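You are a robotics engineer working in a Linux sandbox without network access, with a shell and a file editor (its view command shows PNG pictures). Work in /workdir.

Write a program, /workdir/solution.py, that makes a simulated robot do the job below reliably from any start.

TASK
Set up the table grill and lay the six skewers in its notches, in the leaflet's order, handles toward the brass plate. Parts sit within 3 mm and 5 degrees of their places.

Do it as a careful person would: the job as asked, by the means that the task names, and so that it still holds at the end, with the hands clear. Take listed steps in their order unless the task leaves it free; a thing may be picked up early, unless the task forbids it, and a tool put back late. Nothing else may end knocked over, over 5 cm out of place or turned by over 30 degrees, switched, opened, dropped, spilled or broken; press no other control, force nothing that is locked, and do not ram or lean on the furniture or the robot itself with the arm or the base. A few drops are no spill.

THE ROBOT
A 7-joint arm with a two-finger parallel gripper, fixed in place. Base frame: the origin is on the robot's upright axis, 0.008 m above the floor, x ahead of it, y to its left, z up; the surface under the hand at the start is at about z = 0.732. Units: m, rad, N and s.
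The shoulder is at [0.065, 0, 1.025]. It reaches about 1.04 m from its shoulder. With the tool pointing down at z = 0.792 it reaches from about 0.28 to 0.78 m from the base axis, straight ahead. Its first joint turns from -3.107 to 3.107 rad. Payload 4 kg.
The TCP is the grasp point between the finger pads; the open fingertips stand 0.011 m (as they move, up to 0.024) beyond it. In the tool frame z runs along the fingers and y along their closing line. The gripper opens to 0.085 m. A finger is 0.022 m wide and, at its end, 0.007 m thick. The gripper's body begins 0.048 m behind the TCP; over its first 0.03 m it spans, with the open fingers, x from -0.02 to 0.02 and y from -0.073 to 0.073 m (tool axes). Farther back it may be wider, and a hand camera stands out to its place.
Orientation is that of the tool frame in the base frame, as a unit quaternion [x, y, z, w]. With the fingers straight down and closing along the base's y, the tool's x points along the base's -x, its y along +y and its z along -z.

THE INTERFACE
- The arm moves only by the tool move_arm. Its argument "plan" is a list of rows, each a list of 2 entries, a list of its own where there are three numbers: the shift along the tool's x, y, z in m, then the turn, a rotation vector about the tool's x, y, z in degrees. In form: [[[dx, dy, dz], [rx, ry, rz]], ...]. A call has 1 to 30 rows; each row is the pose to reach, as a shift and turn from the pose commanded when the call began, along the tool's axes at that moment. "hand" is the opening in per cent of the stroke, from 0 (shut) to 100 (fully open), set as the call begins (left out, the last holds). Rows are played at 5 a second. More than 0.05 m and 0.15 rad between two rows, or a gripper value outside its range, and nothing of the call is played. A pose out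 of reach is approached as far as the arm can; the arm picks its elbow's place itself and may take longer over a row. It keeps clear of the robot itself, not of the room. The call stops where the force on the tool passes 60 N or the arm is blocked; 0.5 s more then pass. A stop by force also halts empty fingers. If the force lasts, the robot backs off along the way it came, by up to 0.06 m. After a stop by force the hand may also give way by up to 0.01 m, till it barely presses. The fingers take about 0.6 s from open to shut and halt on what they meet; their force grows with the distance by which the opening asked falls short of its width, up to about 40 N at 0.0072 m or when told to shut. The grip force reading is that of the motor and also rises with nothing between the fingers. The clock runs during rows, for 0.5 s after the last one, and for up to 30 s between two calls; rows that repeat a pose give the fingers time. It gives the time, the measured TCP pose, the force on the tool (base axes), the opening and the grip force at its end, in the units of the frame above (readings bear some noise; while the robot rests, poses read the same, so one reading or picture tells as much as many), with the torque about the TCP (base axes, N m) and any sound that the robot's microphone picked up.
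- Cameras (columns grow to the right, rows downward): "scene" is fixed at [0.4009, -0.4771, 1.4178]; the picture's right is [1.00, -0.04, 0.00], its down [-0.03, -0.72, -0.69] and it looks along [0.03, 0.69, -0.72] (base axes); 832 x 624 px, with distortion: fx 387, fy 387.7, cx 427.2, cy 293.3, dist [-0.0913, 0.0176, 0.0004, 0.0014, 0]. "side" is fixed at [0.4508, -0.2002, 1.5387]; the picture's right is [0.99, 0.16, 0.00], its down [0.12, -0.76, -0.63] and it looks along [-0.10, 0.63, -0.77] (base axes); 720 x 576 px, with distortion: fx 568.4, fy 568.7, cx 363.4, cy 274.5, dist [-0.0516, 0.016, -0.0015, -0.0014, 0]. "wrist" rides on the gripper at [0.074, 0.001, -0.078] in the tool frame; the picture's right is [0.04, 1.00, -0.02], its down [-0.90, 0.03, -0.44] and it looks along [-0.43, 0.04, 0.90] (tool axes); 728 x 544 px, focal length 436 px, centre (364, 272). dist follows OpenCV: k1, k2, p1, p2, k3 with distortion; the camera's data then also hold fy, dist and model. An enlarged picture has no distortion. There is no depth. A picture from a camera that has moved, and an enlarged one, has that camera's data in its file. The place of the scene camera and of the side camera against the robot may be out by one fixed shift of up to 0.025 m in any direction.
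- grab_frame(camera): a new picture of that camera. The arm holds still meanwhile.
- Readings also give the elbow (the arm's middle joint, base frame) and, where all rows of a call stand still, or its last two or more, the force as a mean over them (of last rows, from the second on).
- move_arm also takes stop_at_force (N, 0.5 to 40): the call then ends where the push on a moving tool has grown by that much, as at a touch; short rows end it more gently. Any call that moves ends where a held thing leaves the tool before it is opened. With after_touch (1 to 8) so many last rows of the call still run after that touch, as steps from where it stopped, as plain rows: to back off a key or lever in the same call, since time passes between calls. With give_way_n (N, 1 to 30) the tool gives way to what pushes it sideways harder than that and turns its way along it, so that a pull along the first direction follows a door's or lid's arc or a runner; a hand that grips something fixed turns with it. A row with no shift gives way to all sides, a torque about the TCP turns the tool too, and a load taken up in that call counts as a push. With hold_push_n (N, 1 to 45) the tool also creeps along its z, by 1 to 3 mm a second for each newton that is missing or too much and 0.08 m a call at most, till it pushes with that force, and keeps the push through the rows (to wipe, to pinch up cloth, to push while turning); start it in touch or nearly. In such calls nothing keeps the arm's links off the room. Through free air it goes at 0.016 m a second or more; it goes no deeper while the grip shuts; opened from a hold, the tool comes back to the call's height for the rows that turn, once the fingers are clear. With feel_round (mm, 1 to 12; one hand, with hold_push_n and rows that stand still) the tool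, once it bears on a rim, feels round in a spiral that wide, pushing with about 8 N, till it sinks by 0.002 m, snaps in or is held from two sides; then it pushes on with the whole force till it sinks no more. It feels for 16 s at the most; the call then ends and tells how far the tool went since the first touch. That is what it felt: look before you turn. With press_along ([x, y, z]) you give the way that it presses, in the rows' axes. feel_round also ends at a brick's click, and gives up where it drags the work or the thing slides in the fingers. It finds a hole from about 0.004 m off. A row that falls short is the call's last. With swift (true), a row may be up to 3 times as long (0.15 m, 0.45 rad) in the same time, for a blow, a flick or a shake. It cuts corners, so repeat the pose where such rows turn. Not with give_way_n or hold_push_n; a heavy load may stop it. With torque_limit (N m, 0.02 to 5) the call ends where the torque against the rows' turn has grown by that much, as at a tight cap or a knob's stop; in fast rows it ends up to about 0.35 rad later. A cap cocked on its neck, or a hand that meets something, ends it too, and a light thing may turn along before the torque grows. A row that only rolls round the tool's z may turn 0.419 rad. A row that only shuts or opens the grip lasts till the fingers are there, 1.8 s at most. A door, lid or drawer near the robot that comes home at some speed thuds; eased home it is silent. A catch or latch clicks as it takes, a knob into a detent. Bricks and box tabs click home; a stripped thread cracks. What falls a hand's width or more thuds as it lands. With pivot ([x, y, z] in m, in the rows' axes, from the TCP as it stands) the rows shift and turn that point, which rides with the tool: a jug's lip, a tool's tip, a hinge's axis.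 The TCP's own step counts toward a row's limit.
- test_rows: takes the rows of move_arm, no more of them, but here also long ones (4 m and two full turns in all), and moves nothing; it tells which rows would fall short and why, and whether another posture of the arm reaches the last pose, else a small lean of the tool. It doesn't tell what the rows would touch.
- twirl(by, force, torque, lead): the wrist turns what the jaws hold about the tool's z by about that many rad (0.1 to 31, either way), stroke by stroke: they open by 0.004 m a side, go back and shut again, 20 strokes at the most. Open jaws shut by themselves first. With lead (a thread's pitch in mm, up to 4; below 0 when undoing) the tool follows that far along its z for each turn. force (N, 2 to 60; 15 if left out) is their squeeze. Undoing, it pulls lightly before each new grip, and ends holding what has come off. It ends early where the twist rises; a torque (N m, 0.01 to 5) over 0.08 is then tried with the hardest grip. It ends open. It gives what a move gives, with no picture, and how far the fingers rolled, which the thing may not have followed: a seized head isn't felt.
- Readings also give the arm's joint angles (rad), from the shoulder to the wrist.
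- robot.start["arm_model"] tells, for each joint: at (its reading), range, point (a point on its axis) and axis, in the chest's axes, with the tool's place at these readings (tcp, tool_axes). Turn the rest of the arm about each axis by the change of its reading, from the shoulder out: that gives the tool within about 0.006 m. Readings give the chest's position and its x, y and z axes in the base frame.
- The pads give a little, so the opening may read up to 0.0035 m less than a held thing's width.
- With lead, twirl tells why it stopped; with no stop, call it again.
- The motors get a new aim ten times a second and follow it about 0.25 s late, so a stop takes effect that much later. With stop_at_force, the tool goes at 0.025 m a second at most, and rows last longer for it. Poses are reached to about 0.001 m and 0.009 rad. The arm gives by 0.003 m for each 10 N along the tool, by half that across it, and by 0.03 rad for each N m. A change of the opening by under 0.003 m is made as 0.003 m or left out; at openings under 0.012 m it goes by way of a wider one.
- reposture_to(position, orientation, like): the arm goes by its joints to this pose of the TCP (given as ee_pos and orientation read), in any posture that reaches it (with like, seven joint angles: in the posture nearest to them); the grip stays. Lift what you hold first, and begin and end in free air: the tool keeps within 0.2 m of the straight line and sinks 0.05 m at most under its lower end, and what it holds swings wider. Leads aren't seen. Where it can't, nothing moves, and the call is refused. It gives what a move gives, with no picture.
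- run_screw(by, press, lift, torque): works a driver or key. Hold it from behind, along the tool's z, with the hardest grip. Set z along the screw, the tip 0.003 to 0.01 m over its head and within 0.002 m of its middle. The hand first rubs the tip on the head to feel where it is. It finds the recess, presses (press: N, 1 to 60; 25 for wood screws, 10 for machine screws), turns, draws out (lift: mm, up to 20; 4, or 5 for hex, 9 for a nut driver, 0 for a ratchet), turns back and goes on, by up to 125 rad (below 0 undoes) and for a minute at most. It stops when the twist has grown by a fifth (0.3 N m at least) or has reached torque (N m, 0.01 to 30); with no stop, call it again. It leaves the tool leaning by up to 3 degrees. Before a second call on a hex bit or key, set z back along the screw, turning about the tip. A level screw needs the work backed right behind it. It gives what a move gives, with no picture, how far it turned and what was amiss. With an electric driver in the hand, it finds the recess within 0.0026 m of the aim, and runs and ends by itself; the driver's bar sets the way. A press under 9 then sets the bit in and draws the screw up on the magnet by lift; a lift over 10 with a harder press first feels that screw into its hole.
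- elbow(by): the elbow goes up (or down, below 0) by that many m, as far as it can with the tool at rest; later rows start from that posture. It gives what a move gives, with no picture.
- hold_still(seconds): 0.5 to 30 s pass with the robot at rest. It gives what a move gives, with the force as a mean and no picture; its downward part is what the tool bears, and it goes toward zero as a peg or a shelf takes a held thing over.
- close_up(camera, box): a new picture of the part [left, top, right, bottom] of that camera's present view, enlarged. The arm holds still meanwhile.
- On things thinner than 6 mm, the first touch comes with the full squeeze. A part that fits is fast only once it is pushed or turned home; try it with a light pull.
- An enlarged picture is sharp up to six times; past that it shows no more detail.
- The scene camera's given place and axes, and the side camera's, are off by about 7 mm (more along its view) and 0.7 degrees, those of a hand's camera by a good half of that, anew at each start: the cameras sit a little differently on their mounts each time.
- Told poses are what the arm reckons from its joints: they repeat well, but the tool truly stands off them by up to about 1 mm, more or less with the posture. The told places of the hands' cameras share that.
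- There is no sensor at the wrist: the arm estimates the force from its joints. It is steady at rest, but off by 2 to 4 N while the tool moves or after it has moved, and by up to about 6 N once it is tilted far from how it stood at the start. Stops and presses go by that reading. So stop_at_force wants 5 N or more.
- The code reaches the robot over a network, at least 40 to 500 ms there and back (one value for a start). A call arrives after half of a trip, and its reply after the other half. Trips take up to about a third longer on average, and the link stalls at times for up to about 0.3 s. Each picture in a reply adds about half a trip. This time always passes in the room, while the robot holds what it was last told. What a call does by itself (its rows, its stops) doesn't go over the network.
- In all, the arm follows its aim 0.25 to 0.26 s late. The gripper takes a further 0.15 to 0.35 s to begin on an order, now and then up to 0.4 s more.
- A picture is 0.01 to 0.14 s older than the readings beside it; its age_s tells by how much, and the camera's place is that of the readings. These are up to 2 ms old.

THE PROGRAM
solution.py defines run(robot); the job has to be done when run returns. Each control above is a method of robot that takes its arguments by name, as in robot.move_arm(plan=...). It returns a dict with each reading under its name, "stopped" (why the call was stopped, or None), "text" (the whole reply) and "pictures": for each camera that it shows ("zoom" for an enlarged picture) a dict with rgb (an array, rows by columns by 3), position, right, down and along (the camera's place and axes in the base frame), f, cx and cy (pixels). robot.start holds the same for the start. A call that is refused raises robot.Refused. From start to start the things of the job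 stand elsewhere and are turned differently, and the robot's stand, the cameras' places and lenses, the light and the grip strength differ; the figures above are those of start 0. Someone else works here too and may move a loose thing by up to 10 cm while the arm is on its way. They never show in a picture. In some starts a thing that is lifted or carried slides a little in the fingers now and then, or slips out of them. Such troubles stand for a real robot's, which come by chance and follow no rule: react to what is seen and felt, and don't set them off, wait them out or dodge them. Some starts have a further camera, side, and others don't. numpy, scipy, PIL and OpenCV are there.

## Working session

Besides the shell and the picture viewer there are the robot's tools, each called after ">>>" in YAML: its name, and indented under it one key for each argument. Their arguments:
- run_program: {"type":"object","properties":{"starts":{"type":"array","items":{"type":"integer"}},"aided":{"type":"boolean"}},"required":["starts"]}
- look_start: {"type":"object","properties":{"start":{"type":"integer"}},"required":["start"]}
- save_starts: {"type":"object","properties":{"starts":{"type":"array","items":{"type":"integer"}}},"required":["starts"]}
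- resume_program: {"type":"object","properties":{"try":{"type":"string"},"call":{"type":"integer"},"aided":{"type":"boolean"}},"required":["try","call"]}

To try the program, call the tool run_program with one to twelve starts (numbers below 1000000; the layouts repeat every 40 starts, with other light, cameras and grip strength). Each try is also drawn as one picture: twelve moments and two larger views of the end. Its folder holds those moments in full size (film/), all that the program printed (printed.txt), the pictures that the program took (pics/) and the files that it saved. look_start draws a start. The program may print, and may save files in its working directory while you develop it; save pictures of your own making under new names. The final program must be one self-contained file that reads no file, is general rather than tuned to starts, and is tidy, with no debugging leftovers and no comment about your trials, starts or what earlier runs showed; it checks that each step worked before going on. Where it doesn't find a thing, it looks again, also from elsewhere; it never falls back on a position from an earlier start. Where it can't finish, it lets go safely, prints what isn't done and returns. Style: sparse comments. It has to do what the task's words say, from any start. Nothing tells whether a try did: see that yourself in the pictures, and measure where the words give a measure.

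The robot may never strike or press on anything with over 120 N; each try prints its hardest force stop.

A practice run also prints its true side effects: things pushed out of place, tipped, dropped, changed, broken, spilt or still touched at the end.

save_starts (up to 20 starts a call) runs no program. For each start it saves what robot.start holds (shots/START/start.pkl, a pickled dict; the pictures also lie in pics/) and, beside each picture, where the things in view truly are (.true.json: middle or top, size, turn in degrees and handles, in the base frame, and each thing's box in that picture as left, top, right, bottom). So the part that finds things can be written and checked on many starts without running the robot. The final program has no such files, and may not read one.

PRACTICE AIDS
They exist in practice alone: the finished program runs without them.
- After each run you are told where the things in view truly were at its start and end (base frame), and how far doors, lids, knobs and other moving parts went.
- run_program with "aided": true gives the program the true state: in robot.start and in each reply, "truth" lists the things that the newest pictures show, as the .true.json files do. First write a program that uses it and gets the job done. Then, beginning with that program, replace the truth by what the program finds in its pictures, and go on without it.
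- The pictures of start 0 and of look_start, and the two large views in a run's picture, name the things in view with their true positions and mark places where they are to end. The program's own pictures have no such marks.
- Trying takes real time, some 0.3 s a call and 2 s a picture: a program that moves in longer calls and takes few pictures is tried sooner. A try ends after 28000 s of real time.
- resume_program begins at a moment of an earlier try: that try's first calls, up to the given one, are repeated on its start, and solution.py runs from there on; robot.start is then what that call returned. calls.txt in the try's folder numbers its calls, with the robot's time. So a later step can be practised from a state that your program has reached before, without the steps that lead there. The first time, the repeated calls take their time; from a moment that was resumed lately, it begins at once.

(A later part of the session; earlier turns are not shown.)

View /workdir/view/a.jpg

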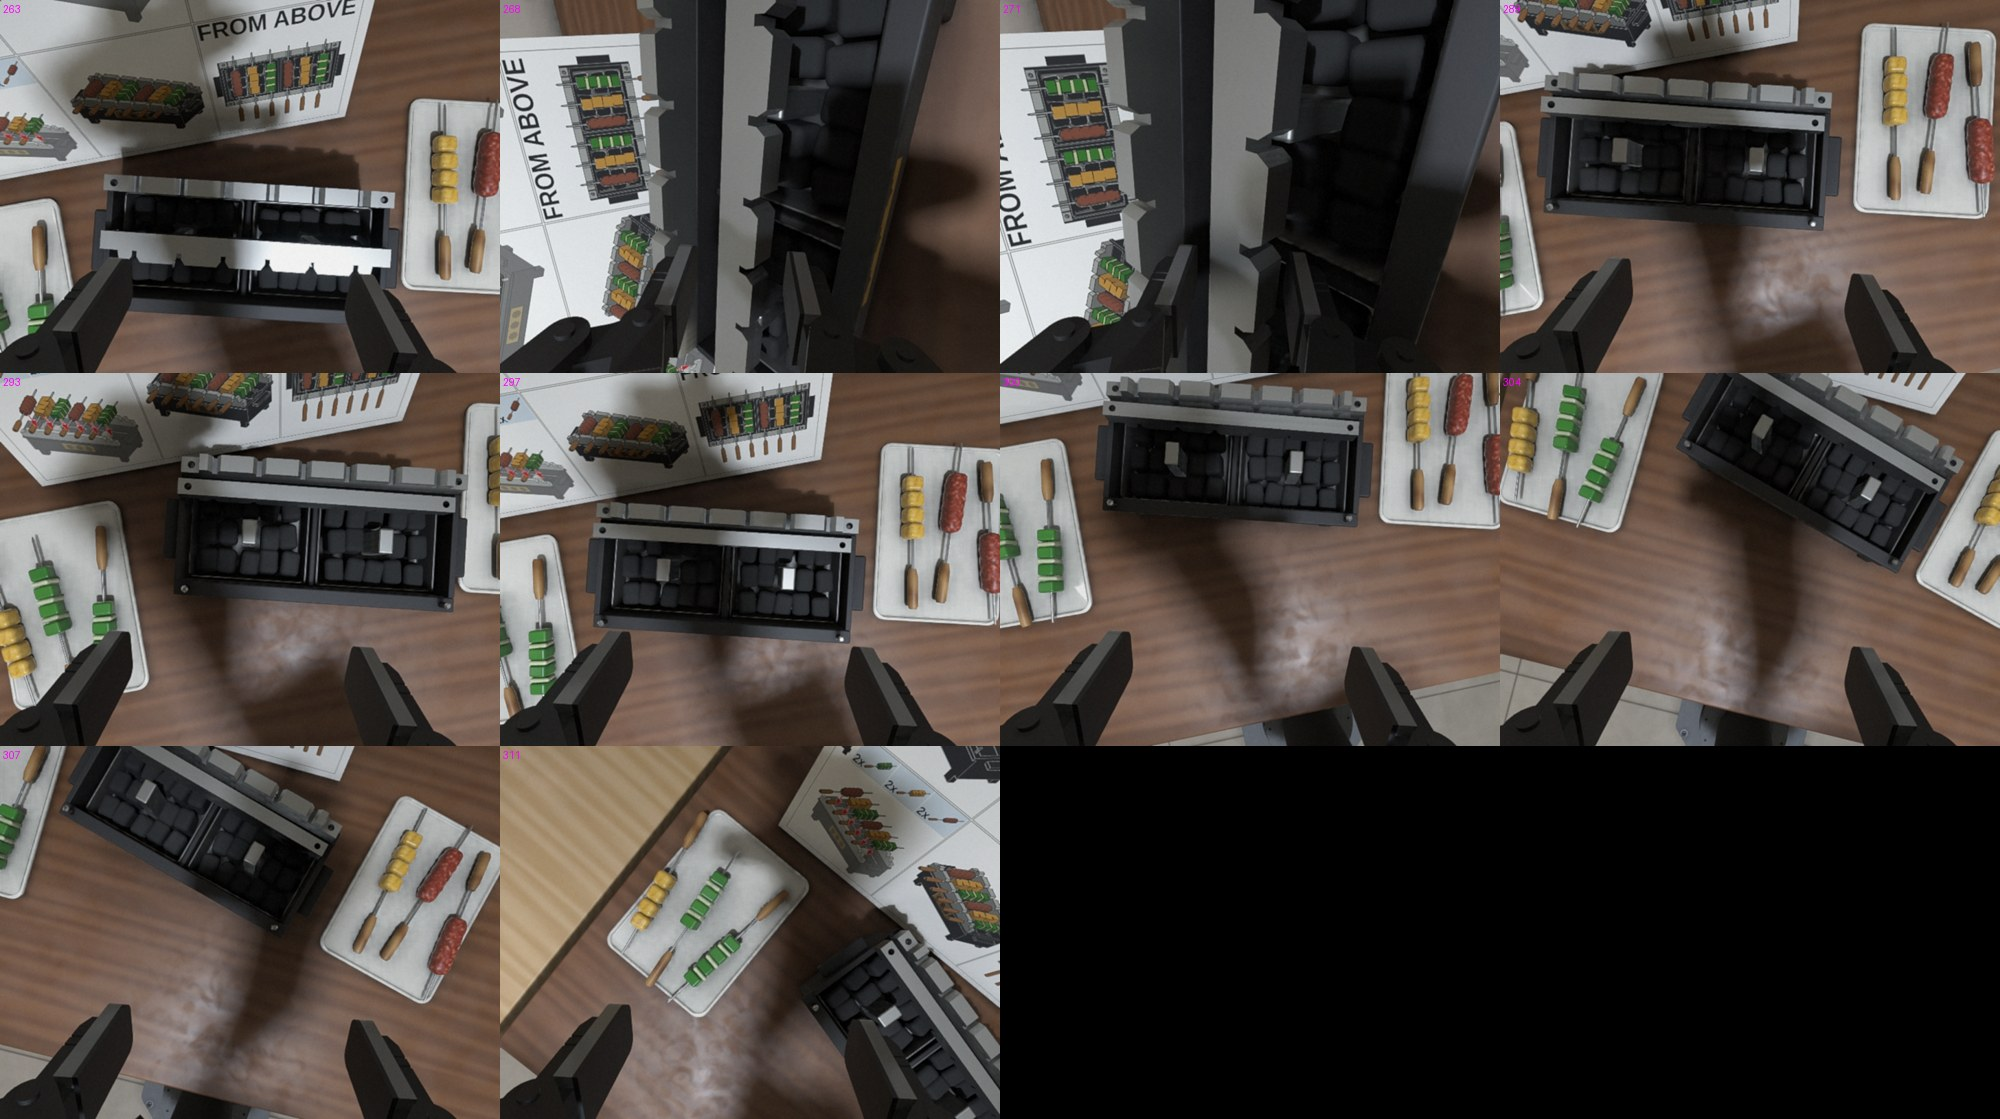

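```bash
cd /workdir && cmp solution.py old/final_028.py && wc -l src/* solution.py
```

```text
    80 src/00_head.py
   147 src/10_shapes.py
   231 src/20_vision.py
   142 src/30_detect.py
   215 src/40_arm.py
   318 src/50_scene.py
   102 src/60_grasp.py
   164 src/65_transfer.py
   141 src/70_job.py
  1508 solution.py
  3048 total
```

```bash
cd /workdir && cat src/00_head* src/10_shapes* 
```

```text
"""Set up the table grill: two baskets, two rails, then six skewers in the leaflet's order."""
import contextlib
import functools
import itertools
from collections import namedtuple

import cv2
import numpy as np
from scipy import fft, ndimage
from scipy.optimize import least_squares
from scipy.sparse import coo_matrix
from scipy.sparse.csgraph import connected_components
from scipy.spatial.transform import Rotation

MM = 0.001
DEG = np.pi / 180
UP = np.array([0.0, 0.0, 1.0])


class Trouble(Exception):
    """A step did not work out."""


# ---------------------------------------------------------------- poses (4 x 4 matrices)

def wrap(angle):
    return (angle + np.pi) % (2 * np.pi) - np.pi


def either_way(*amounts):
    return [0] + [side * amount for amount in amounts for side in (1, -1)]


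def unit(v):
    return v / np.maximum(np.linalg.norm(v, axis=-1, keepdims=True), 1e-12)


def heading(angle):
    return np.array([np.cos(angle), np.sin(angle), 0.0])


def frame(shift=(0, 0, 0), turn=(0, 0, 0), pivot=(0, 0, 0)):
    axes = Rotation.from_rotvec(turn).as_matrix()
    pose = np.zeros(axes.shape[:-2] + (4, 4)) + np.eye(4)
    pose[..., :3, :3], pose[..., :3, 3] = axes, np.add(shift, pivot) - axes @ pivot
    return pose


def inverse(pose):
    return np.linalg.inv(pose)


def apply(pose, points):
    return np.asarray(points, float) @ pose[:3, :3].T + pose[:3, 3]


def turn_of(pose):
    return Rotation.from_matrix(pose[:3, :3]).as_rotvec()


def yaw_of(pose):
    return np.arctan2(pose[1, 0], pose[0, 0])


def raised(pose, height):
    return frame(UP * height) @ pose


def drawn_back(tool, distance):
    return tool @ frame(-UP * distance)


def apart(a, b):
    """Distance and angle between two poses."""
    step = inverse(a) @ b
    return np.linalg.norm(step[:3, 3]), np.linalg.norm(turn_of(step))


HALF_TURN = frame(turn=UP * np.pi)


# ---------------------------------------------------------------- the parts, in mm at nominal size

RIM, FLOOR, PIN_TOP = 74.7, 26.0, 86.2
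PIN_X, PIN_Y, BAY_X = 121.7, 56.9, 65.7
RAIL_TOP, NOTCH_FLOOR, NOTCH_PITCH = 26.0, 16.0, 40.0
BASKET_RIM, TAB_TOP = 26.2, 49.7
FOOD_R, HANDLE_R, ROD_R, PLATE_FLOOR, PLATE_RIM = 10.5, 5.9, 1.6, 4.3, 6.3
NOTCHES = (np.arange(6) - 2.5) * NOTCH_PITCH


def edge(a, b, count, weight=1.0, ridge=0, radius=0.0, lip=0.0):
    """Samples on a straight edge, on the outline of a rod of some radius, or on the lip of a rod's end."""
    a, b = np.array(a, float), np.array(b, float)
    along = (np.arange(count)[:, None] + 0.5) / count
    return np.c_[a + along * (b - a), np.tile([*unit(b - a), weight, ridge, radius, lip], (count, 1))]


def arc(centre, radius, degrees, weight=1.0):
    return np.array([[*(centre + radius * heading(a * DEG)), *heading((a + 90) * DEG), weight, 0, 0, 0]
                     for a in degrees])


def mirrored(edges):
    return np.vstack([np.vstack(edges) * [x, y, 1, x, y, 1, 1, 1, 1, 1] for x in (1, -1) for y in (1, -1)])


class Shape:
    """Edges seen from above, boxes of known tone (x0, x1, half width, sign) and solid boxes."""

    def __init__(self, name, edges, levels, tone, patches, solids, turns):
        self.name, self.levels, self.tone, self.patches, self.turns = name, levels, tone, patches, turns
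        self.points, self.tangents = edges[:, :3] * MM, edges[:, 3:6]
        self.weights, self.ridge = edges[:, 6], edges[:, 7] > 0
        self.radius, self.lip = edges[:, 8] * MM, edges[:, 9] * MM
        self.solids = np.array(solids, float) * MM


def grill_shape(rails=()):
    """The grill, with a rail on its rim at each of these y."""
    edges = mirrored([edge((0, 63.5, RIM), (132, 63.5, RIM), 20), edge((134.3, 32, RIM), (134.3, 62, RIM), 8),
                      edge((134.3, 0, RIM), (134.3, 28, RIM), 4, 0.3), edge((0, 50.1, RIM), (126, 50.1, RIM), 12, 0.5),
                      edge((128.7, 0, RIM), (128.7, 48, RIM), 8, 0.5), edge((149.4, 0, 66), (149.4, 28, 66), 6),
                      edge((140, 29.8, 66), (148, 29.8, 66), 2),
                      arc(np.array([PIN_X, PIN_Y, PIN_TOP - 0.5]), 2.9, range(0, 360, 45), 0.5)])
    for y in rails:
        edges = np.vstack([edges[np.abs(edges[:, 1] - y) > 8], rail_edges() + np.r_[0, y, RIM, np.zeros(7)]])
    solids = [((-134, -64, 0), (134, 64, FLOOR)),
              ((-134, 50, 0), (134, 64, RIM)), ((-134, -64, 0), (134, -50, RIM)),
              ((128, -64, 0), (134, 64, RIM)), ((-134, -64, 0), (-128, 64, RIM)),
              ((134, -30, 55), (150, 30, 67)), ((-150, -30, 55), (-134, 30, 67))]
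    return Shape("grill", edges, (RIM, 66, RIM + RAIL_TOP)[:2 + bool(rails)], "dark",
                 [(-130, 130, 60, 1), (-150, 150, 85, -1)], solids, 180)


def basket_shape():
    edges = [edge((46.9, 0, BASKET_RIM), (46.9, 55, BASKET_RIM), 12, ridge=1),
             edge((0, 59.9, BASKET_RIM), (42, 59.9, BASKET_RIM), 10, ridge=1),
             edge((12, 0, TAB_TOP - 1), (12, 5, TAB_TOP - 1), 2, 0.4),
             edge((0, 7, TAB_TOP - 1), (10, 7, TAB_TOP - 1), 3, 0.4)]
    return Shape("basket", mirrored(edges), (BASKET_RIM, TAB_TOP - 1), "dark",
                 [(-43, 43, 56, 1), (-65, 65, 78, -1)],
                 [((-48, -61, 0), (48, 61, 28)), ((-12, -7, 0), (12, 7, 50))], 180)


def rail_edges():
    top, low = RAIL_TOP, NOTCH_FLOOR
    edges = [arc(np.array([PIN_X, 0, low]), 3.5, range(15, 150, 30)), edge((131, 0, low), (131, 6, low), 3, 1.5),
             edge((119, 7, low), (130, 7, low), 3)]
    for i in range(4):
        a = max(0.0, (i - 0.5) * NOTCH_PITCH + 5.8)
        b = min(113.0, (i + 0.5) * NOTCH_PITCH - 5.8)
        edges += [edge((a + 0.5, 7, top), (b - 0.5, 7, top), int((b - a) / 4.5))]
        edges += [edge((x, 0, top), (x, 6, top), 2) for x in (a, b) if x]
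    return mirrored(edges)


def rail_shape():
    return Shape("rail", rail_edges(), (RAIL_TOP, NOTCH_FLOOR), "grey", [(-113, 113, 6, 1), (-113, 113, 16, -1)],
                 [((-131, -7, 0), (131, 7, RAIL_TOP))], 180)


def fallen_rail_shape():
    """A rail on its side: the origin is its middle, and the teeth point along y."""
    notch = [(-5.8, 13), (-2.1, 8), (-2.1, 3), (2.1, 3), (2.1, 8), (5.8, 13)]
    half = [(0, 13), *[(x + dx, y) for x in NOTCHES[3:] for dx, y in notch],
            (113, 13), (114.5, 3), (131, 3), (131, -13), (0, -13)]
    edges = [edge((side * x0, y0, 7), (side * x1, y1, 7), int(np.ceil(np.hypot((x1 - x0) / 9, (y1 - y0) / 4))))
             for (x0, y0), (x1, y1) in zip(half, half[1:]) for side in (1, -1)]
    return Shape("rail", np.vstack(edges), (7,), "grey", [(-113, 113, 12, 1), (-113, 113, 22, -1)],
                 [((-131, -13, -7), (131, 13, 7))], 360)


def skewer_shape():
    """The origin is the middle of the food; x runs from the handle to the tip."""
    edges = []
    for a, b, radius, count, weight in ((-120, -88, HANDLE_R, 10, 1), (-73, -43, ROD_R, 6, 0.6),
                                        (-34, 34, FOOD_R, 16, 0.6), (43, 68, ROD_R, 5, 0.5)):
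        edges += [edge((a, 0, 0), (b, 0, 0), count, weight, radius=side * radius) for side in (1, -1)]
    edges += [edge((-127, -2.5, 0), (-127, 2.5, 0), 4, 1.5, lip=2.5)]
    for side in (1, -1):
        edges += [edge((-76.9, side * 1.6, 0), (-76.9, side * 3.2, 0), 2, 1.5, lip=-2)]
        edges += [edge((38.6 * end, side * 2.5, 0), (38.6 * end, side * 5.5, 0), 2, lip=-6 * end) for end in (1, -1)]
    return Shape("skewer", np.vstack(edges), (0,), "food", [(-36, 36, 8, 1), (-50, 50, 19, -1)],
                 [((-39, -11, -11), (39, 11, 11)), ((-126, -6, -6), (-76, 6, 6)), ((-76, -2, -2), (76, 2, 2))], 360)


def leaflet_shape():
    """The leaflet's drawing of the finished grill from above, with the whole sheet as its solid."""
    edges = [mirrored([edge((0, 63.5, 0), (132, 63.5, 0), 14), edge((134.3, 32, 0), (134.3, 62, 0), 5),
                       edge((149.4, 0, 0), (149.4, 28, 0), 5)])]
    for x in NOTCHES:
        edges += [edge((x + side * HANDLE_R, -122, 0), (x + side * HANDLE_R, -86, 0), 5) for side in (1, -1)]
        edges += [edge((x + side * FOOD_R, -32, 0), (x + side * FOOD_R, 32, 0), 5, 0.5) for side in (1, -1)]
    return Shape("leaflet", np.vstack(edges), (0,), "food", [(-110, 110, 35, 1), (-150, 150, 60, -1)],
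                 [((-860, -190, -100), (200, 590, 0))], 360)


GRILL, LEAFLET = grill_shape(), leaflet_shape()
BASKET, RAIL, FALLEN_RAIL, SKEWER = basket_shape(), rail_shape(), fallen_rail_shape(), skewer_shape()


class Thing:
    def __init__(self, shape, pose, scale, support=0.0, seen=0.0, kind=None, girth=FOOD_R):
        self.shape, self.pose, self.scale, self.girth = shape, pose, scale, girth
        self.support, self.seen, self.kind = support, seen, kind or shape.name

    @property
    def place(self):
        return self.pose[:3, 3]

    def at(self, pose, girth=None):
        return Thing(self.shape, pose, self.scale, self.support, self.seen, self.kind, girth or self.girth)

    def point(self, millimetres):
        return apply(self.pose, np.asarray(millimetres) * MM * self.scale)

    def boxes(self):
        return [apply(self.pose, np.array(list(itertools.product(*box.T))) * self.scale) for box in self.shape.solids]

    def distance(self, points):
        """How far points are from this thing's solid boxes; negative inside."""
        local = apply(inverse(self.pose), points)[..., None, :]
        low, high = self.shape.solids[:, 0] * self.scale, self.shape.solids[:, 1] * self.scale
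        gap = np.maximum(low - local, local - high)
        return (np.linalg.norm(np.maximum(gap, 0), axis=-1) + np.minimum(gap.max(-1), 0)).min(-1)
```

```bash
cd /workdir && cat src/20_vision* src/30_detect*
```

```text
# ---------------------------------------------------------------- pictures

STROKE = 0.085
# A correction holds the camera's shift, turn and change of focal length, and the zeros of joints 2 to 6.
UNCORRECTED = np.zeros(12)


def fingertip(opening):
    """How far the fingertips stand beyond the TCP."""
    return np.sqrt(0.0575 ** 2 - (opening / 2 - 0.0056) ** 2) - 0.033


def finger_hulls(opening):
    """Corners of the convex pieces of both fingers, in tool axes."""
    half, tip = opening / 2, fingertip(opening)
    pad = [(0.012, half - 0.0005, tip + 0.001), (0.012, half + 0.009, tip + 0.001),
           (0.012, half - 0.0005, tip - 0.04), (0.012, half + 0.016, tip - 0.04)]
    knuckle = [(0.014, half + 0.002, tip - 0.036), (0.014, half + 0.018, tip - 0.034),
               (0.015, half + 0.033, tip - 0.047), (0.015, 0.063 + half / 4, -0.062 - half / 2),
               (0.021, half + 0.001, tip - 0.042), (0.021, 0.004, -0.08)]
    return [np.array([(sx * x, sy * y, z) for x, y, z in piece for sx in (1, -1)])
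            for piece in (pad, knuckle) for sy in (1, -1)]


def sample(image, pixels):
    flat = np.nan_to_num(pixels.reshape(len(pixels), -1, 2)).clip(-1e4, 1e4).astype(np.float32)
    values = cv2.remap(image, flat, None, cv2.INTER_LINEAR, borderMode=cv2.BORDER_REPLICATE)
    return values.reshape(pixels.shape[:-1] + image.shape[2:])


def camera_pose(picture):
    axes = np.column_stack([picture["right"], picture["down"], picture["along"]])
    return frame(picture["position"], Rotation.from_matrix(axes).as_rotvec())


def joint_bias(screws, correction):
    """How far the hand stands off its told pose because the zeros of the joints are off."""
    twist = correction[7:] @ screws
    return frame(twist[..., :3], twist[..., 3:])


class View:
    """A wrist picture. Its tones are log brightness, red over green, and green over blue."""

    def __init__(self, picture, tool, screws, opening, correction):
        self.rgb, self.told_f, self.enlarged = np.asarray(picture["rgb"]), picture["f"], None
        self.centre = np.array([picture["cx"], picture["cy"]]) - 0.5
        self.told, self.told_tool, self.screws, self.opening = camera_pose(picture), tool, screws, opening
        logs = np.log(self.rgb.astype(np.float32) + 12)
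        self.tones = logs @ np.float32([[1 / 3, 1, 0], [1 / 3, -1, 1], [1 / 3, 0, -1]])
        self.correct(correction)

    def correct(self, correction):
        bias = joint_bias(self.screws, correction)
        self.pose, self.tool = bias @ self.told @ frame(correction[:3], correction[3:6]), bias @ self.told_tool
        self.f = self.told_f * (1 + correction[6])
        self.clear = np.zeros(self.rgb.shape[:2], np.float32)
        self.clear[4:-4, 4:-4] = 1
        for hull in finger_hulls(self.opening):
            self.hide(apply(self.tool, hull), 7 if correction.any() else 45)

    def hide(self, corners, border=7):
        outline = cv2.convexHull(self.project(corners).clip(-5000, 5000).astype(np.int32))
        cv2.fillConvexPoly(self.clear, outline, 0)
        cv2.polylines(self.clear, [outline], True, 0, border)

    def project(self, points):
        local = (points - self.pose[:3, 3]) @ self.pose[:3, :3]
        return local[..., :2] / np.maximum(local[..., 2:], 0.005) * self.f + self.centre

    def rays(self, pixels):
        return unit(np.c_[(pixels - self.centre) / self.f, np.ones(len(pixels))] @ self.pose[:3, :3].T)

    def shows(self, points):
        return sample(self.clear, self.project(points)) > 0.99


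def landmarks(view):
    keys, codes = cv2.SIFT_create(2000, 3, 0.015, 10, 1.6, True).detectAndCompute(
        cv2.cvtColor(view.rgb, cv2.COLOR_RGB2GRAY), view.clear.astype(np.uint8))
    if len(keys) < 3:
        return np.zeros((0, 2)), np.zeros((0, 128))
    return np.array([key.pt for key in keys]), np.sqrt(codes / codes.sum(1, keepdims=True))


def link_landmarks(views, marks, tolerance):
    """Landmarks seen in three views or more: the track, view and pixel of each sighting."""
    first = np.cumsum([0] + [len(pixels) for pixels, _ in marks])
    rays = [view.rays(pixels) for view, (pixels, _) in zip(views, marks)]
    links = [np.zeros((2, 0), int)]
    for i, j in itertools.combinations(np.flatnonzero(np.diff(first)), 2):
        base = views[j].pose[:3, 3] - views[i].pose[:3, 3]
        alike = (marks[i][1] @ marks[j][1].T) * (np.abs(unit(np.cross(base, rays[i])) @ rays[j].T) < tolerance)
        best, top = alike.argmax(1), np.partition(alike, -2, axis=1)
        a = np.flatnonzero((alike.argmax(0)[best] == np.arange(len(best))) & (top[:, -1] > 0.88)
                           & (1 - top[:, -1] < 0.7 * (1 - top[:, -2])))
        b = best[a]
        across = np.cross(rays[i][a], rays[j][b])
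        depth = (np.cross(base, rays[j][b]) * across).sum(1) / ((across ** 2).sum(1) + 1e-12)
        near = (depth > 0.15) & (depth < 1.2)
        links.append(np.array([a[near] + first[i], b[near] + first[j]]))
    links = np.hstack(links)
    count, track = connected_components(coo_matrix((np.ones(links.shape[1]), tuple(links)), (first[-1],) * 2), False)
    which = np.repeat(np.arange(len(views)), np.diff(first))
    table = np.zeros((count, len(views)), int)
    np.add.at(table, (track, which), 1)
    good = ((table.max(1) == 1) & (table.sum(1) >= 3))[track]
    return track[good], which[good], np.vstack([pixels for pixels, _ in marks])[good]


def adjust_bundle(views, track, which, pixels, correction, spreads):
    told, screws = np.array([view.told for view in views]), np.array([view.screws for view in views])

    def triangulate(x):
        slopes = (pixels - views[0].centre) / (views[0].told_f * (1 + x[6]))
        cameras = (joint_bias(screws, x) @ told @ frame(x[:3], x[3:6]))[which]
        axes, eye = cameras[:, :3, :3], cameras[:, :3, 3]
        ray = unit(np.einsum("nij,nj->ni", axes, np.c_[slopes, np.ones(len(slopes))]))
        weight = np.ones(len(ray))
        for _ in range(2):
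            flat = (np.eye(3) - ray[:, :, None] * ray[:, None, :]) * weight[:, None, None]
            left, right = np.zeros((track.max() + 1, 3, 3)), np.zeros((track.max() + 1, 3, 1))
            np.add.at(left, track, flat)
            np.add.at(right, track, flat @ eye[..., None])
            points = np.linalg.solve(left + 1e-9 * np.eye(3), right)[..., 0]
            weight = 1 / ((points[track] - eye) ** 2).sum(1)
        local = np.einsum("nij,ni->nj", axes, points[track] - eye)
        return points, (local[:, :2] / local[:, 2:] - slopes) * views[0].told_f

    def misfit(x):
        """The landmarks' errors in pixels, and a weak pull of the joints' zeros toward nought."""
        return np.r_[triangulate(x)[1].ravel(), np.tile(50 * x[7:], 100)]

    for spread in spreads:
        kept, track = np.unique(track, return_inverse=True)
        if len(kept) < 20:
            raise Trouble("too few landmarks to calibrate the hand camera")
        correction = least_squares(misfit, correction, loss="cauchy", f_scale=spread, x_scale=MM, max_nfev=15).x
        points, errors = triangulate(correction)
        worst = np.zeros(len(points))
        np.maximum.at(worst, track, np.linalg.norm(errors, axis=1))
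        keep = worst[track] < 3 * spread
        track, which, pixels = track[keep], which[keep], pixels[keep]
    return correction, points[worst < 1]


def calibrate(views):
    """The correction that makes all views agree, and the landmarks' places."""
    marks, correction = [landmarks(view) for view in views], UNCORRECTED
    for tolerance, spreads in ((0.08, (4, 1, 0.5)), (0.006, (0.6, 0.4, 0.4))):
        correction, points = adjust_bundle(views, *link_landmarks(views, marks, tolerance), correction, spreads)
        for view in views:
            view.correct(correction)
    return correction, points


# ---------------------------------------------------------------- fitting a shape to the edges in pictures

EDGE_GAIN = {"skewer": (0.6, 1.5, 1.5)}
LEEWAY_UNITS = np.array([MM, MM, MM, DEG, DEG, DEG, 0.01])


def outline(view, thing, poses):
    """The edge samples of a thing at each of these poses: their places, pixels and directions in the picture."""
    shape, eye, axes = thing.shape, view.pose[:3, 3], poses[..., :3, :3].swapaxes(-1, -2)
    points, tangents = shape.points * thing.scale @ axes + poses[..., None, :3, 3], shape.tangents @ axes
    if shape.radius.any():
        facing = np.sign(((eye - points) * axes[..., :1, :]).sum(-1, keepdims=True))
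        radius = shape.radius.clip(-thing.girth * MM, thing.girth * MM)
        points += thing.scale * (unit(np.cross(tangents, points - eye)) * radius[:, None]
                                 + facing * axes[..., 2:, :] * shape.lip[:, None])
    pixels = view.project(points)
    return points, pixels, unit(view.project(points + tangents * MM) - pixels)


def match_edges(view, thing, reach):
    """For each edge sample: its place, the picture's normal there, how far off the edge is, how clear it is."""
    shape, eye = thing.shape, view.pose[:3, 3]
    points, pixels, along = outline(view, thing, thing.pose)
    normal = along[:, ::-1] * [1, -1]
    per_pixel = np.maximum((points - eye) @ view.pose[:3, 2], 0.03) / view.f
    shown = sample(view.clear, pixels) > 0.99
    span = np.clip(reach / per_pixel, 1.5, 40)[:, None]
    steps = np.arange(-2 * int(span.max()) - 10, 2 * int(span.max()) + 11) / 2
    line = pixels[:, None] + steps[:, None] * normal[:, None]
    profile = np.mean([sample(view.tones, line + along[:, None] * side) for side in (-2, -1, 0, 1, 2)], axis=0)
    slope = ndimage.gaussian_filter1d(profile, 1.7, axis=1, order=1) * EDGE_GAIN.get(shape.name, (1, 1.3, 1.3))
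    strength = 2 * np.linalg.norm(slope, axis=2)
    if shape.ridge.any():
        width = np.clip(1.6 * MM / np.median(per_pixel), 2, 8)
        fine, coarse = (ndimage.gaussian_filter1d(profile[shape.ridge, :, 0], w, axis=1) for w in (width, 1.6 * width))
        strength[shape.ridge] = np.maximum(fine - coarse, 0)
    peak = (strength >= np.roll(strength, 1, 1)) & (strength > np.roll(strength, -1, 1)) & (np.abs(steps) <= span)
    peak &= sample(view.clear, line) > 0.99
    merit = peak * strength / (strength + 0.08) * np.exp(-0.8 * (steps / span) ** 2)
    rows, best = np.arange(len(points)), merit.argmax(1)
    clarity = (1 - 1 / (1 + (strength[rows, best] / 0.03) ** 2)) * (merit[rows, best] > 0) * shown
    if shape.tone != "food":
        # Glare on metal spreads: the true edge is where the brightness itself, not its log, changes fastest.
        strength *= np.exp(1.3 * ndimage.gaussian_filter1d(profile[..., 0], 1.7, axis=1))
        best = (strength * (np.abs(steps - steps[best, None]) <= 1)).argmax(1)
    best = best.clip(1, len(steps) - 2)
    a, b, c = (strength[rows, best + i] for i in (-1, 0, 1))
    offset = (steps[best] + np.clip(0.25 * (a - c) / np.minimum(a - 2 * b + c, -1e-9), -0.5, 0.5)) * per_pixel
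    direction = np.c_[normal, -((pixels - view.centre) * normal).sum(1) / view.f] @ view.pose[:3, :3].T
    return points, direction, offset, clarity, shown, np.hypot(0.5 * per_pixel, 0.25 * MM)


def fit(views, guess, leeway, reach=4 * MM, pivot=(0, 0, 0)):
    """Refine a thing's pose. Leeway: its x, y, z (mm), turns about them (degrees) and size (per cent)."""
    leeway = np.maximum(leeway * LEEWAY_UNITS, 1e-7)
    thing, change, weights = guess.at(guess.pose), np.zeros(7), guess.shape.weights
    for span in [reach, *np.geomspace(reach, MM, 5)]:
        matches = [match_edges(view, thing, span) for view in views]
        points, direction, offset, clarity, shown, noise = (np.concatenate(part) for part in zip(*matches))
        local, direction = apply(inverse(thing.pose), points), direction @ thing.pose[:3, :3]
        jacobian = np.c_[direction, np.cross(local - pivot, direction), (local * direction).sum(1)]
        share, step = np.tile(weights, len(views)), np.zeros(7)
        for soft in (span, span / 2, span / 4, span / 4):
            miss = offset - jacobian @ step
            weight = 0.25 * share * clarity / noise ** 2 / (1 + miss ** 2 / (soft ** 2 + noise ** 2)) ** 2
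            step = np.linalg.solve(jacobian.T @ (jacobian * weight[:, None]) + np.diag(leeway ** -2),
                                   jacobian.T @ (weight * offset) - change / leeway ** 2)
        change += step
        thing.pose, thing.scale = thing.pose @ frame(step[:3], step[3:6], pivot), thing.scale * (1 + step[6])
    agree = clarity * np.exp(-0.5 * ((offset - jacobian @ step) / (2 * noise)) ** 2)
    thing.support = (share * agree).sum() / max((share * shown).sum(), 1e-9)
    thing.seen = (weights * shown.reshape(len(views), -1).any(0)).sum() / weights.sum()
    return thing


# ---------------------------------------------------------------- searching a picture for a shape

FLAT = (20, 20, 0, 0, 0, 10, 0)
HUES = {"mince": (-25, 43), "chicken": (52, 103), "pepper": (105, 180)}
PRINTED_HUES = {"mince": (-25, 50), "chicken": (50, 93), "pepper": (93, 180)}
FOOD_SPOTS = np.array([(x, y, 5) for x in range(-32, 33, 2) for y in (-4, 0, 4)])


class Palette:
    """The tones of white and of the table top under this light."""

    def __init__(self, views, table):
        grid = np.stack(np.meshgrid(*[np.arange(-1, 1, 0.008)] * 2, [table]), -1).reshape(-1, 1, 3)
        grid = grid[np.abs(np.hypot(grid[:, 0, 0], grid[:, 0, 1]) - 0.62) < 0.2][::2]
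        tones = np.vstack([sample(cv2.blur(v.tones, (5, 5)), v.project(grid))[v.shows(grid)] for v in views])
        tones = tones[tones[:, 0] < np.log(250)]
        bright = tones[tones[:, 0] > np.percentile(tones[:, 0], 75)]
        warmth = bright[:, 1:].sum(1)
        self.white = np.median(bright[warmth <= np.percentile(warmth, 30)], axis=0)
        warm = (tones - self.white)[:, 1:].sum(1) > 0.25
        self.wood = np.median(tones[warm] if warm.any() else tones, axis=0)

    def likeness(self, tone, tones):
        colour, wood = (tones - self.white)[..., 1:], (self.wood - self.white)[1:]
        if tone == "food":
            beyond = colour - np.clip(colour @ wood / (wood @ wood), 0, 1)[..., None] * wood
            return np.clip(np.linalg.norm(beyond, axis=-1) / 0.25 - 0.3, 0, 1)
        grey = np.clip(1.5 - 1.6 * np.linalg.norm(colour, axis=-1) / np.linalg.norm(wood), 0, 1)
        return grey if tone == "grey" else grey * np.clip((self.wood[0] + 0.35 - tones[..., 0]) / 0.35, 0, 1)

    def food(self, view, points, hues, share):
        """The food whose hue shows at more than a share of these points."""
        colour = (sample(cv2.blur(view.tones, (3, 3)), view.project(points)) - self.white)[view.shows(points), 1:]
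        hue = np.arctan2(colour[:, 1], colour[:, 0])[np.linalg.norm(colour, axis=1) > 0.25] / DEG
        votes = {kind: np.sum((hue > low) & (hue < high)) for kind, (low, high) in hues.items()}
        kind = max(votes, key=votes.get)
        return kind if votes[kind] > share * max(len(colour), 10) else None


def edge_maps(tones, shown):
    """Edge directions, as the cosine and sine of the doubled angle."""
    dx, dy = (cv2.Sobel(tones, -1, i, 1 - i, scale=1 / 8) for i in (1, 0))
    power = (dx * dx + dy * dy).sum(2) + 0.05 ** 2
    return [(dx * dx - dy * dy).sum(2) / power * shown, 2 * (dx * dy).sum(2) / power * shown]


def plane_maps(view, palette, tone, grid):
    """Edge directions and a tone on a grid of points, at half the grid's resolution."""
    pixels = view.project(grid)
    tones = cv2.GaussianBlur(sample(view.tones, pixels), (0, 0), 0.8)
    shown = cv2.erode(sample(view.clear, pixels), np.ones((3, 3)))
    maps = [m - 0.7 * cv2.blur(m, (21, 21)) for m in edge_maps(tones, shown)]
    maps.append((palette.likeness(tone, tones) - 0.3) * shown)
    return [cv2.GaussianBlur(m.astype(np.float32), (0, 0), 1.2)[::2, ::2] for m in maps]


def templates(shape, scale, yaw, cell, size):
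    """The counterparts of plane_maps for each level of a shape, wrapped round the origin."""
    spin = frame(turn=UP * yaw)[:2, :2]

    def stamp(points, values):
        image = np.zeros(size, np.float32)
        at = np.round(points @ spin.T * scale / cell).astype(int)
        np.add.at(image, (at[:, 1] % size[0], at[:, 0] % size[1]), values)
        return image

    doubled = 2 * (np.arctan2(shape.tangents[:, 1], shape.tangents[:, 0]) + yaw) + np.pi
    on_level = [np.abs(shape.points[:, 2] - level * MM) < 0.1 * MM for level in shape.levels]
    weights = shape.weights / shape.weights[np.any(on_level, axis=0)].sum()
    outline = (shape.points + np.cross(shape.tangents, UP) * shape.radius[:, None])[:, :2]
    images = [stamp(outline[on], (weights * wave(doubled))[on]) for on in on_level for wave in (np.cos, np.sin)]
    pitch = 0.7 * cell / scale / MM
    spots = np.stack(np.meshgrid(np.arange(-160, 160, pitch), np.arange(-90, 90, pitch)), -1).reshape(-1, 2)
    sign = np.zeros(len(spots))
    for low, high, half, value in shape.patches[::-1]:
        sign[(spots[:, 0] > low) & (spots[:, 0] < high) & (np.abs(spots[:, 1]) < half)] = value
    values = 0.4 * ((sign > 0) / (sign > 0).sum() - (sign < 0) / (sign < 0).sum())
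    return images + [stamp(spots[sign != 0] * MM, values[sign != 0])]


def search(view, palette, shape, plane, scales, count, radius=0.6, cell=2.5 * MM, yaws=None):
    """The likeliest poses of a shape that lies on a plane, within a radius of the plane's origin."""
    coarse = np.stack(np.meshgrid(*[np.linspace(-radius, radius, 41)] * 2, [0]), -1)[:, :, 0]
    shown = coarse[view.shows(apply(plane, coarse))]
    if len(shown) < 20:
        return []
    low, high = shown.min(0) - radius / 20, shown.max(0) + radius / 20
    xs, ys = (np.arange(low[i], high[i], cell / 2) for i in (0, 1))
    layers = [plane_maps(view, palette, shape.tone,
                         apply(plane, np.stack(np.meshgrid(xs, ys, [level * MM * np.mean(scales)]), -1)[:, :, 0]))
              for level in shape.levels]
    maps = [m for layer in layers for m in layer[:2]] + [layers[0][2]]
    rows, cols = maps[0].shape
    size = [fft.next_fast_len(n + int(0.16 * max(scales) / cell), True) for n in (rows, cols)]
    spectra = fft.rfft2(np.array(maps), size)
    options = list(itertools.product(scales, np.arange(0, shape.turns, 3) * DEG if yaws is None else yaws))
    best, choice = np.full((rows, cols), -1.0), np.zeros((rows, cols), int)
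    for i, (scale, yaw) in enumerate(options):
        pattern = fft.rfft2(np.array(templates(shape, scale, yaw, cell, size)))
        score = fft.irfft2((spectra * pattern.conj()).sum(0), size)[:rows, :cols]
        choice[score > best] = i
        best = np.maximum(best, score)
    peaks = np.argwhere(best == ndimage.maximum_filter(best, 9))
    found = []
    for row, col in sorted(peaks, key=lambda at: -best[at[0], at[1]])[:count]:
        scale, yaw = options[choice[row, col]]
        found.append(Thing(shape, plane @ frame((xs[2 * col], ys[2 * row], 0), UP * yaw), scale, best[row, col]))
    return found


def hunt(views, palette, guesses, leeway):
    """Search widely round some guesses of a thing's pose, in ever smaller random steps."""
    thing, shape, random = guesses[0], guesses[0].shape, np.random.default_rng(0)
    poses = np.array([guess.pose for guess in guesses])
    spine = np.linspace(*shape.patches[0][:2], 9)[:, None] * MM * thing.scale
    maps = [np.dstack([*edge_maps(cv2.GaussianBlur(view.tones, (0, 0), 0.8), view.clear),
                       palette.likeness(shape.tone, view.tones) * view.clear]).astype(np.float32) for view in views]
    for share, blur in ((1, 5), (0.5, 3.5), (0.25, 2.5), (0.12, 1.8), (0.06, 1.2)):
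        steps = random.normal(size=(2500, 7)) * leeway * LEEWAY_UNITS * share
        poses = np.vstack([poses, random.choice(poses, len(steps)) @ frame(steps[:, :3], steps[:, 3:6])])
        score = np.zeros(len(poses))
        for view, image in zip(views, maps):
            image = cv2.GaussianBlur(image, (0, 0), blur)
            _, pixels, along = outline(view, thing, poses)
            found, x, y = sample(image, pixels), along[..., 0], along[..., 1]
            agree = np.tanh(0.7 * blur * (found[..., 0] * (y * y - x * x) - found[..., 1] * 2 * x * y))
            tone = sample(image, view.project(poses[:, None, :3, 3] + spine * poses[:, None, :3, 0]))[..., 2]
            score += np.average(agree, 1, shape.weights) + 0.3 * tone.mean(1)
        poses = poses[np.argsort(-score)[:40]]
    return best_seen(fit(views, thing.at(pose), leeway / 3) for pose in poses[:24:4])


def best_seen(things):
    return max(things, key=lambda thing: thing.support * min(thing.seen, 0.6) ** 0.5, default=None)


def fit_lengthwise(views, guess, leeway):
    """Few edges tell where a long part lies along its length, so the fit begins at several places."""
    girths = FOOD_R * np.array([1, 0.92, 0.84] if guess.kind == "mince" else [1])
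    return best_seen(fit(views, guess.at(guess.pose @ frame((x * MM, 0, 0)), girth), leeway)
                     for x in either_way(4, 8, 12) for girth in girths)
```

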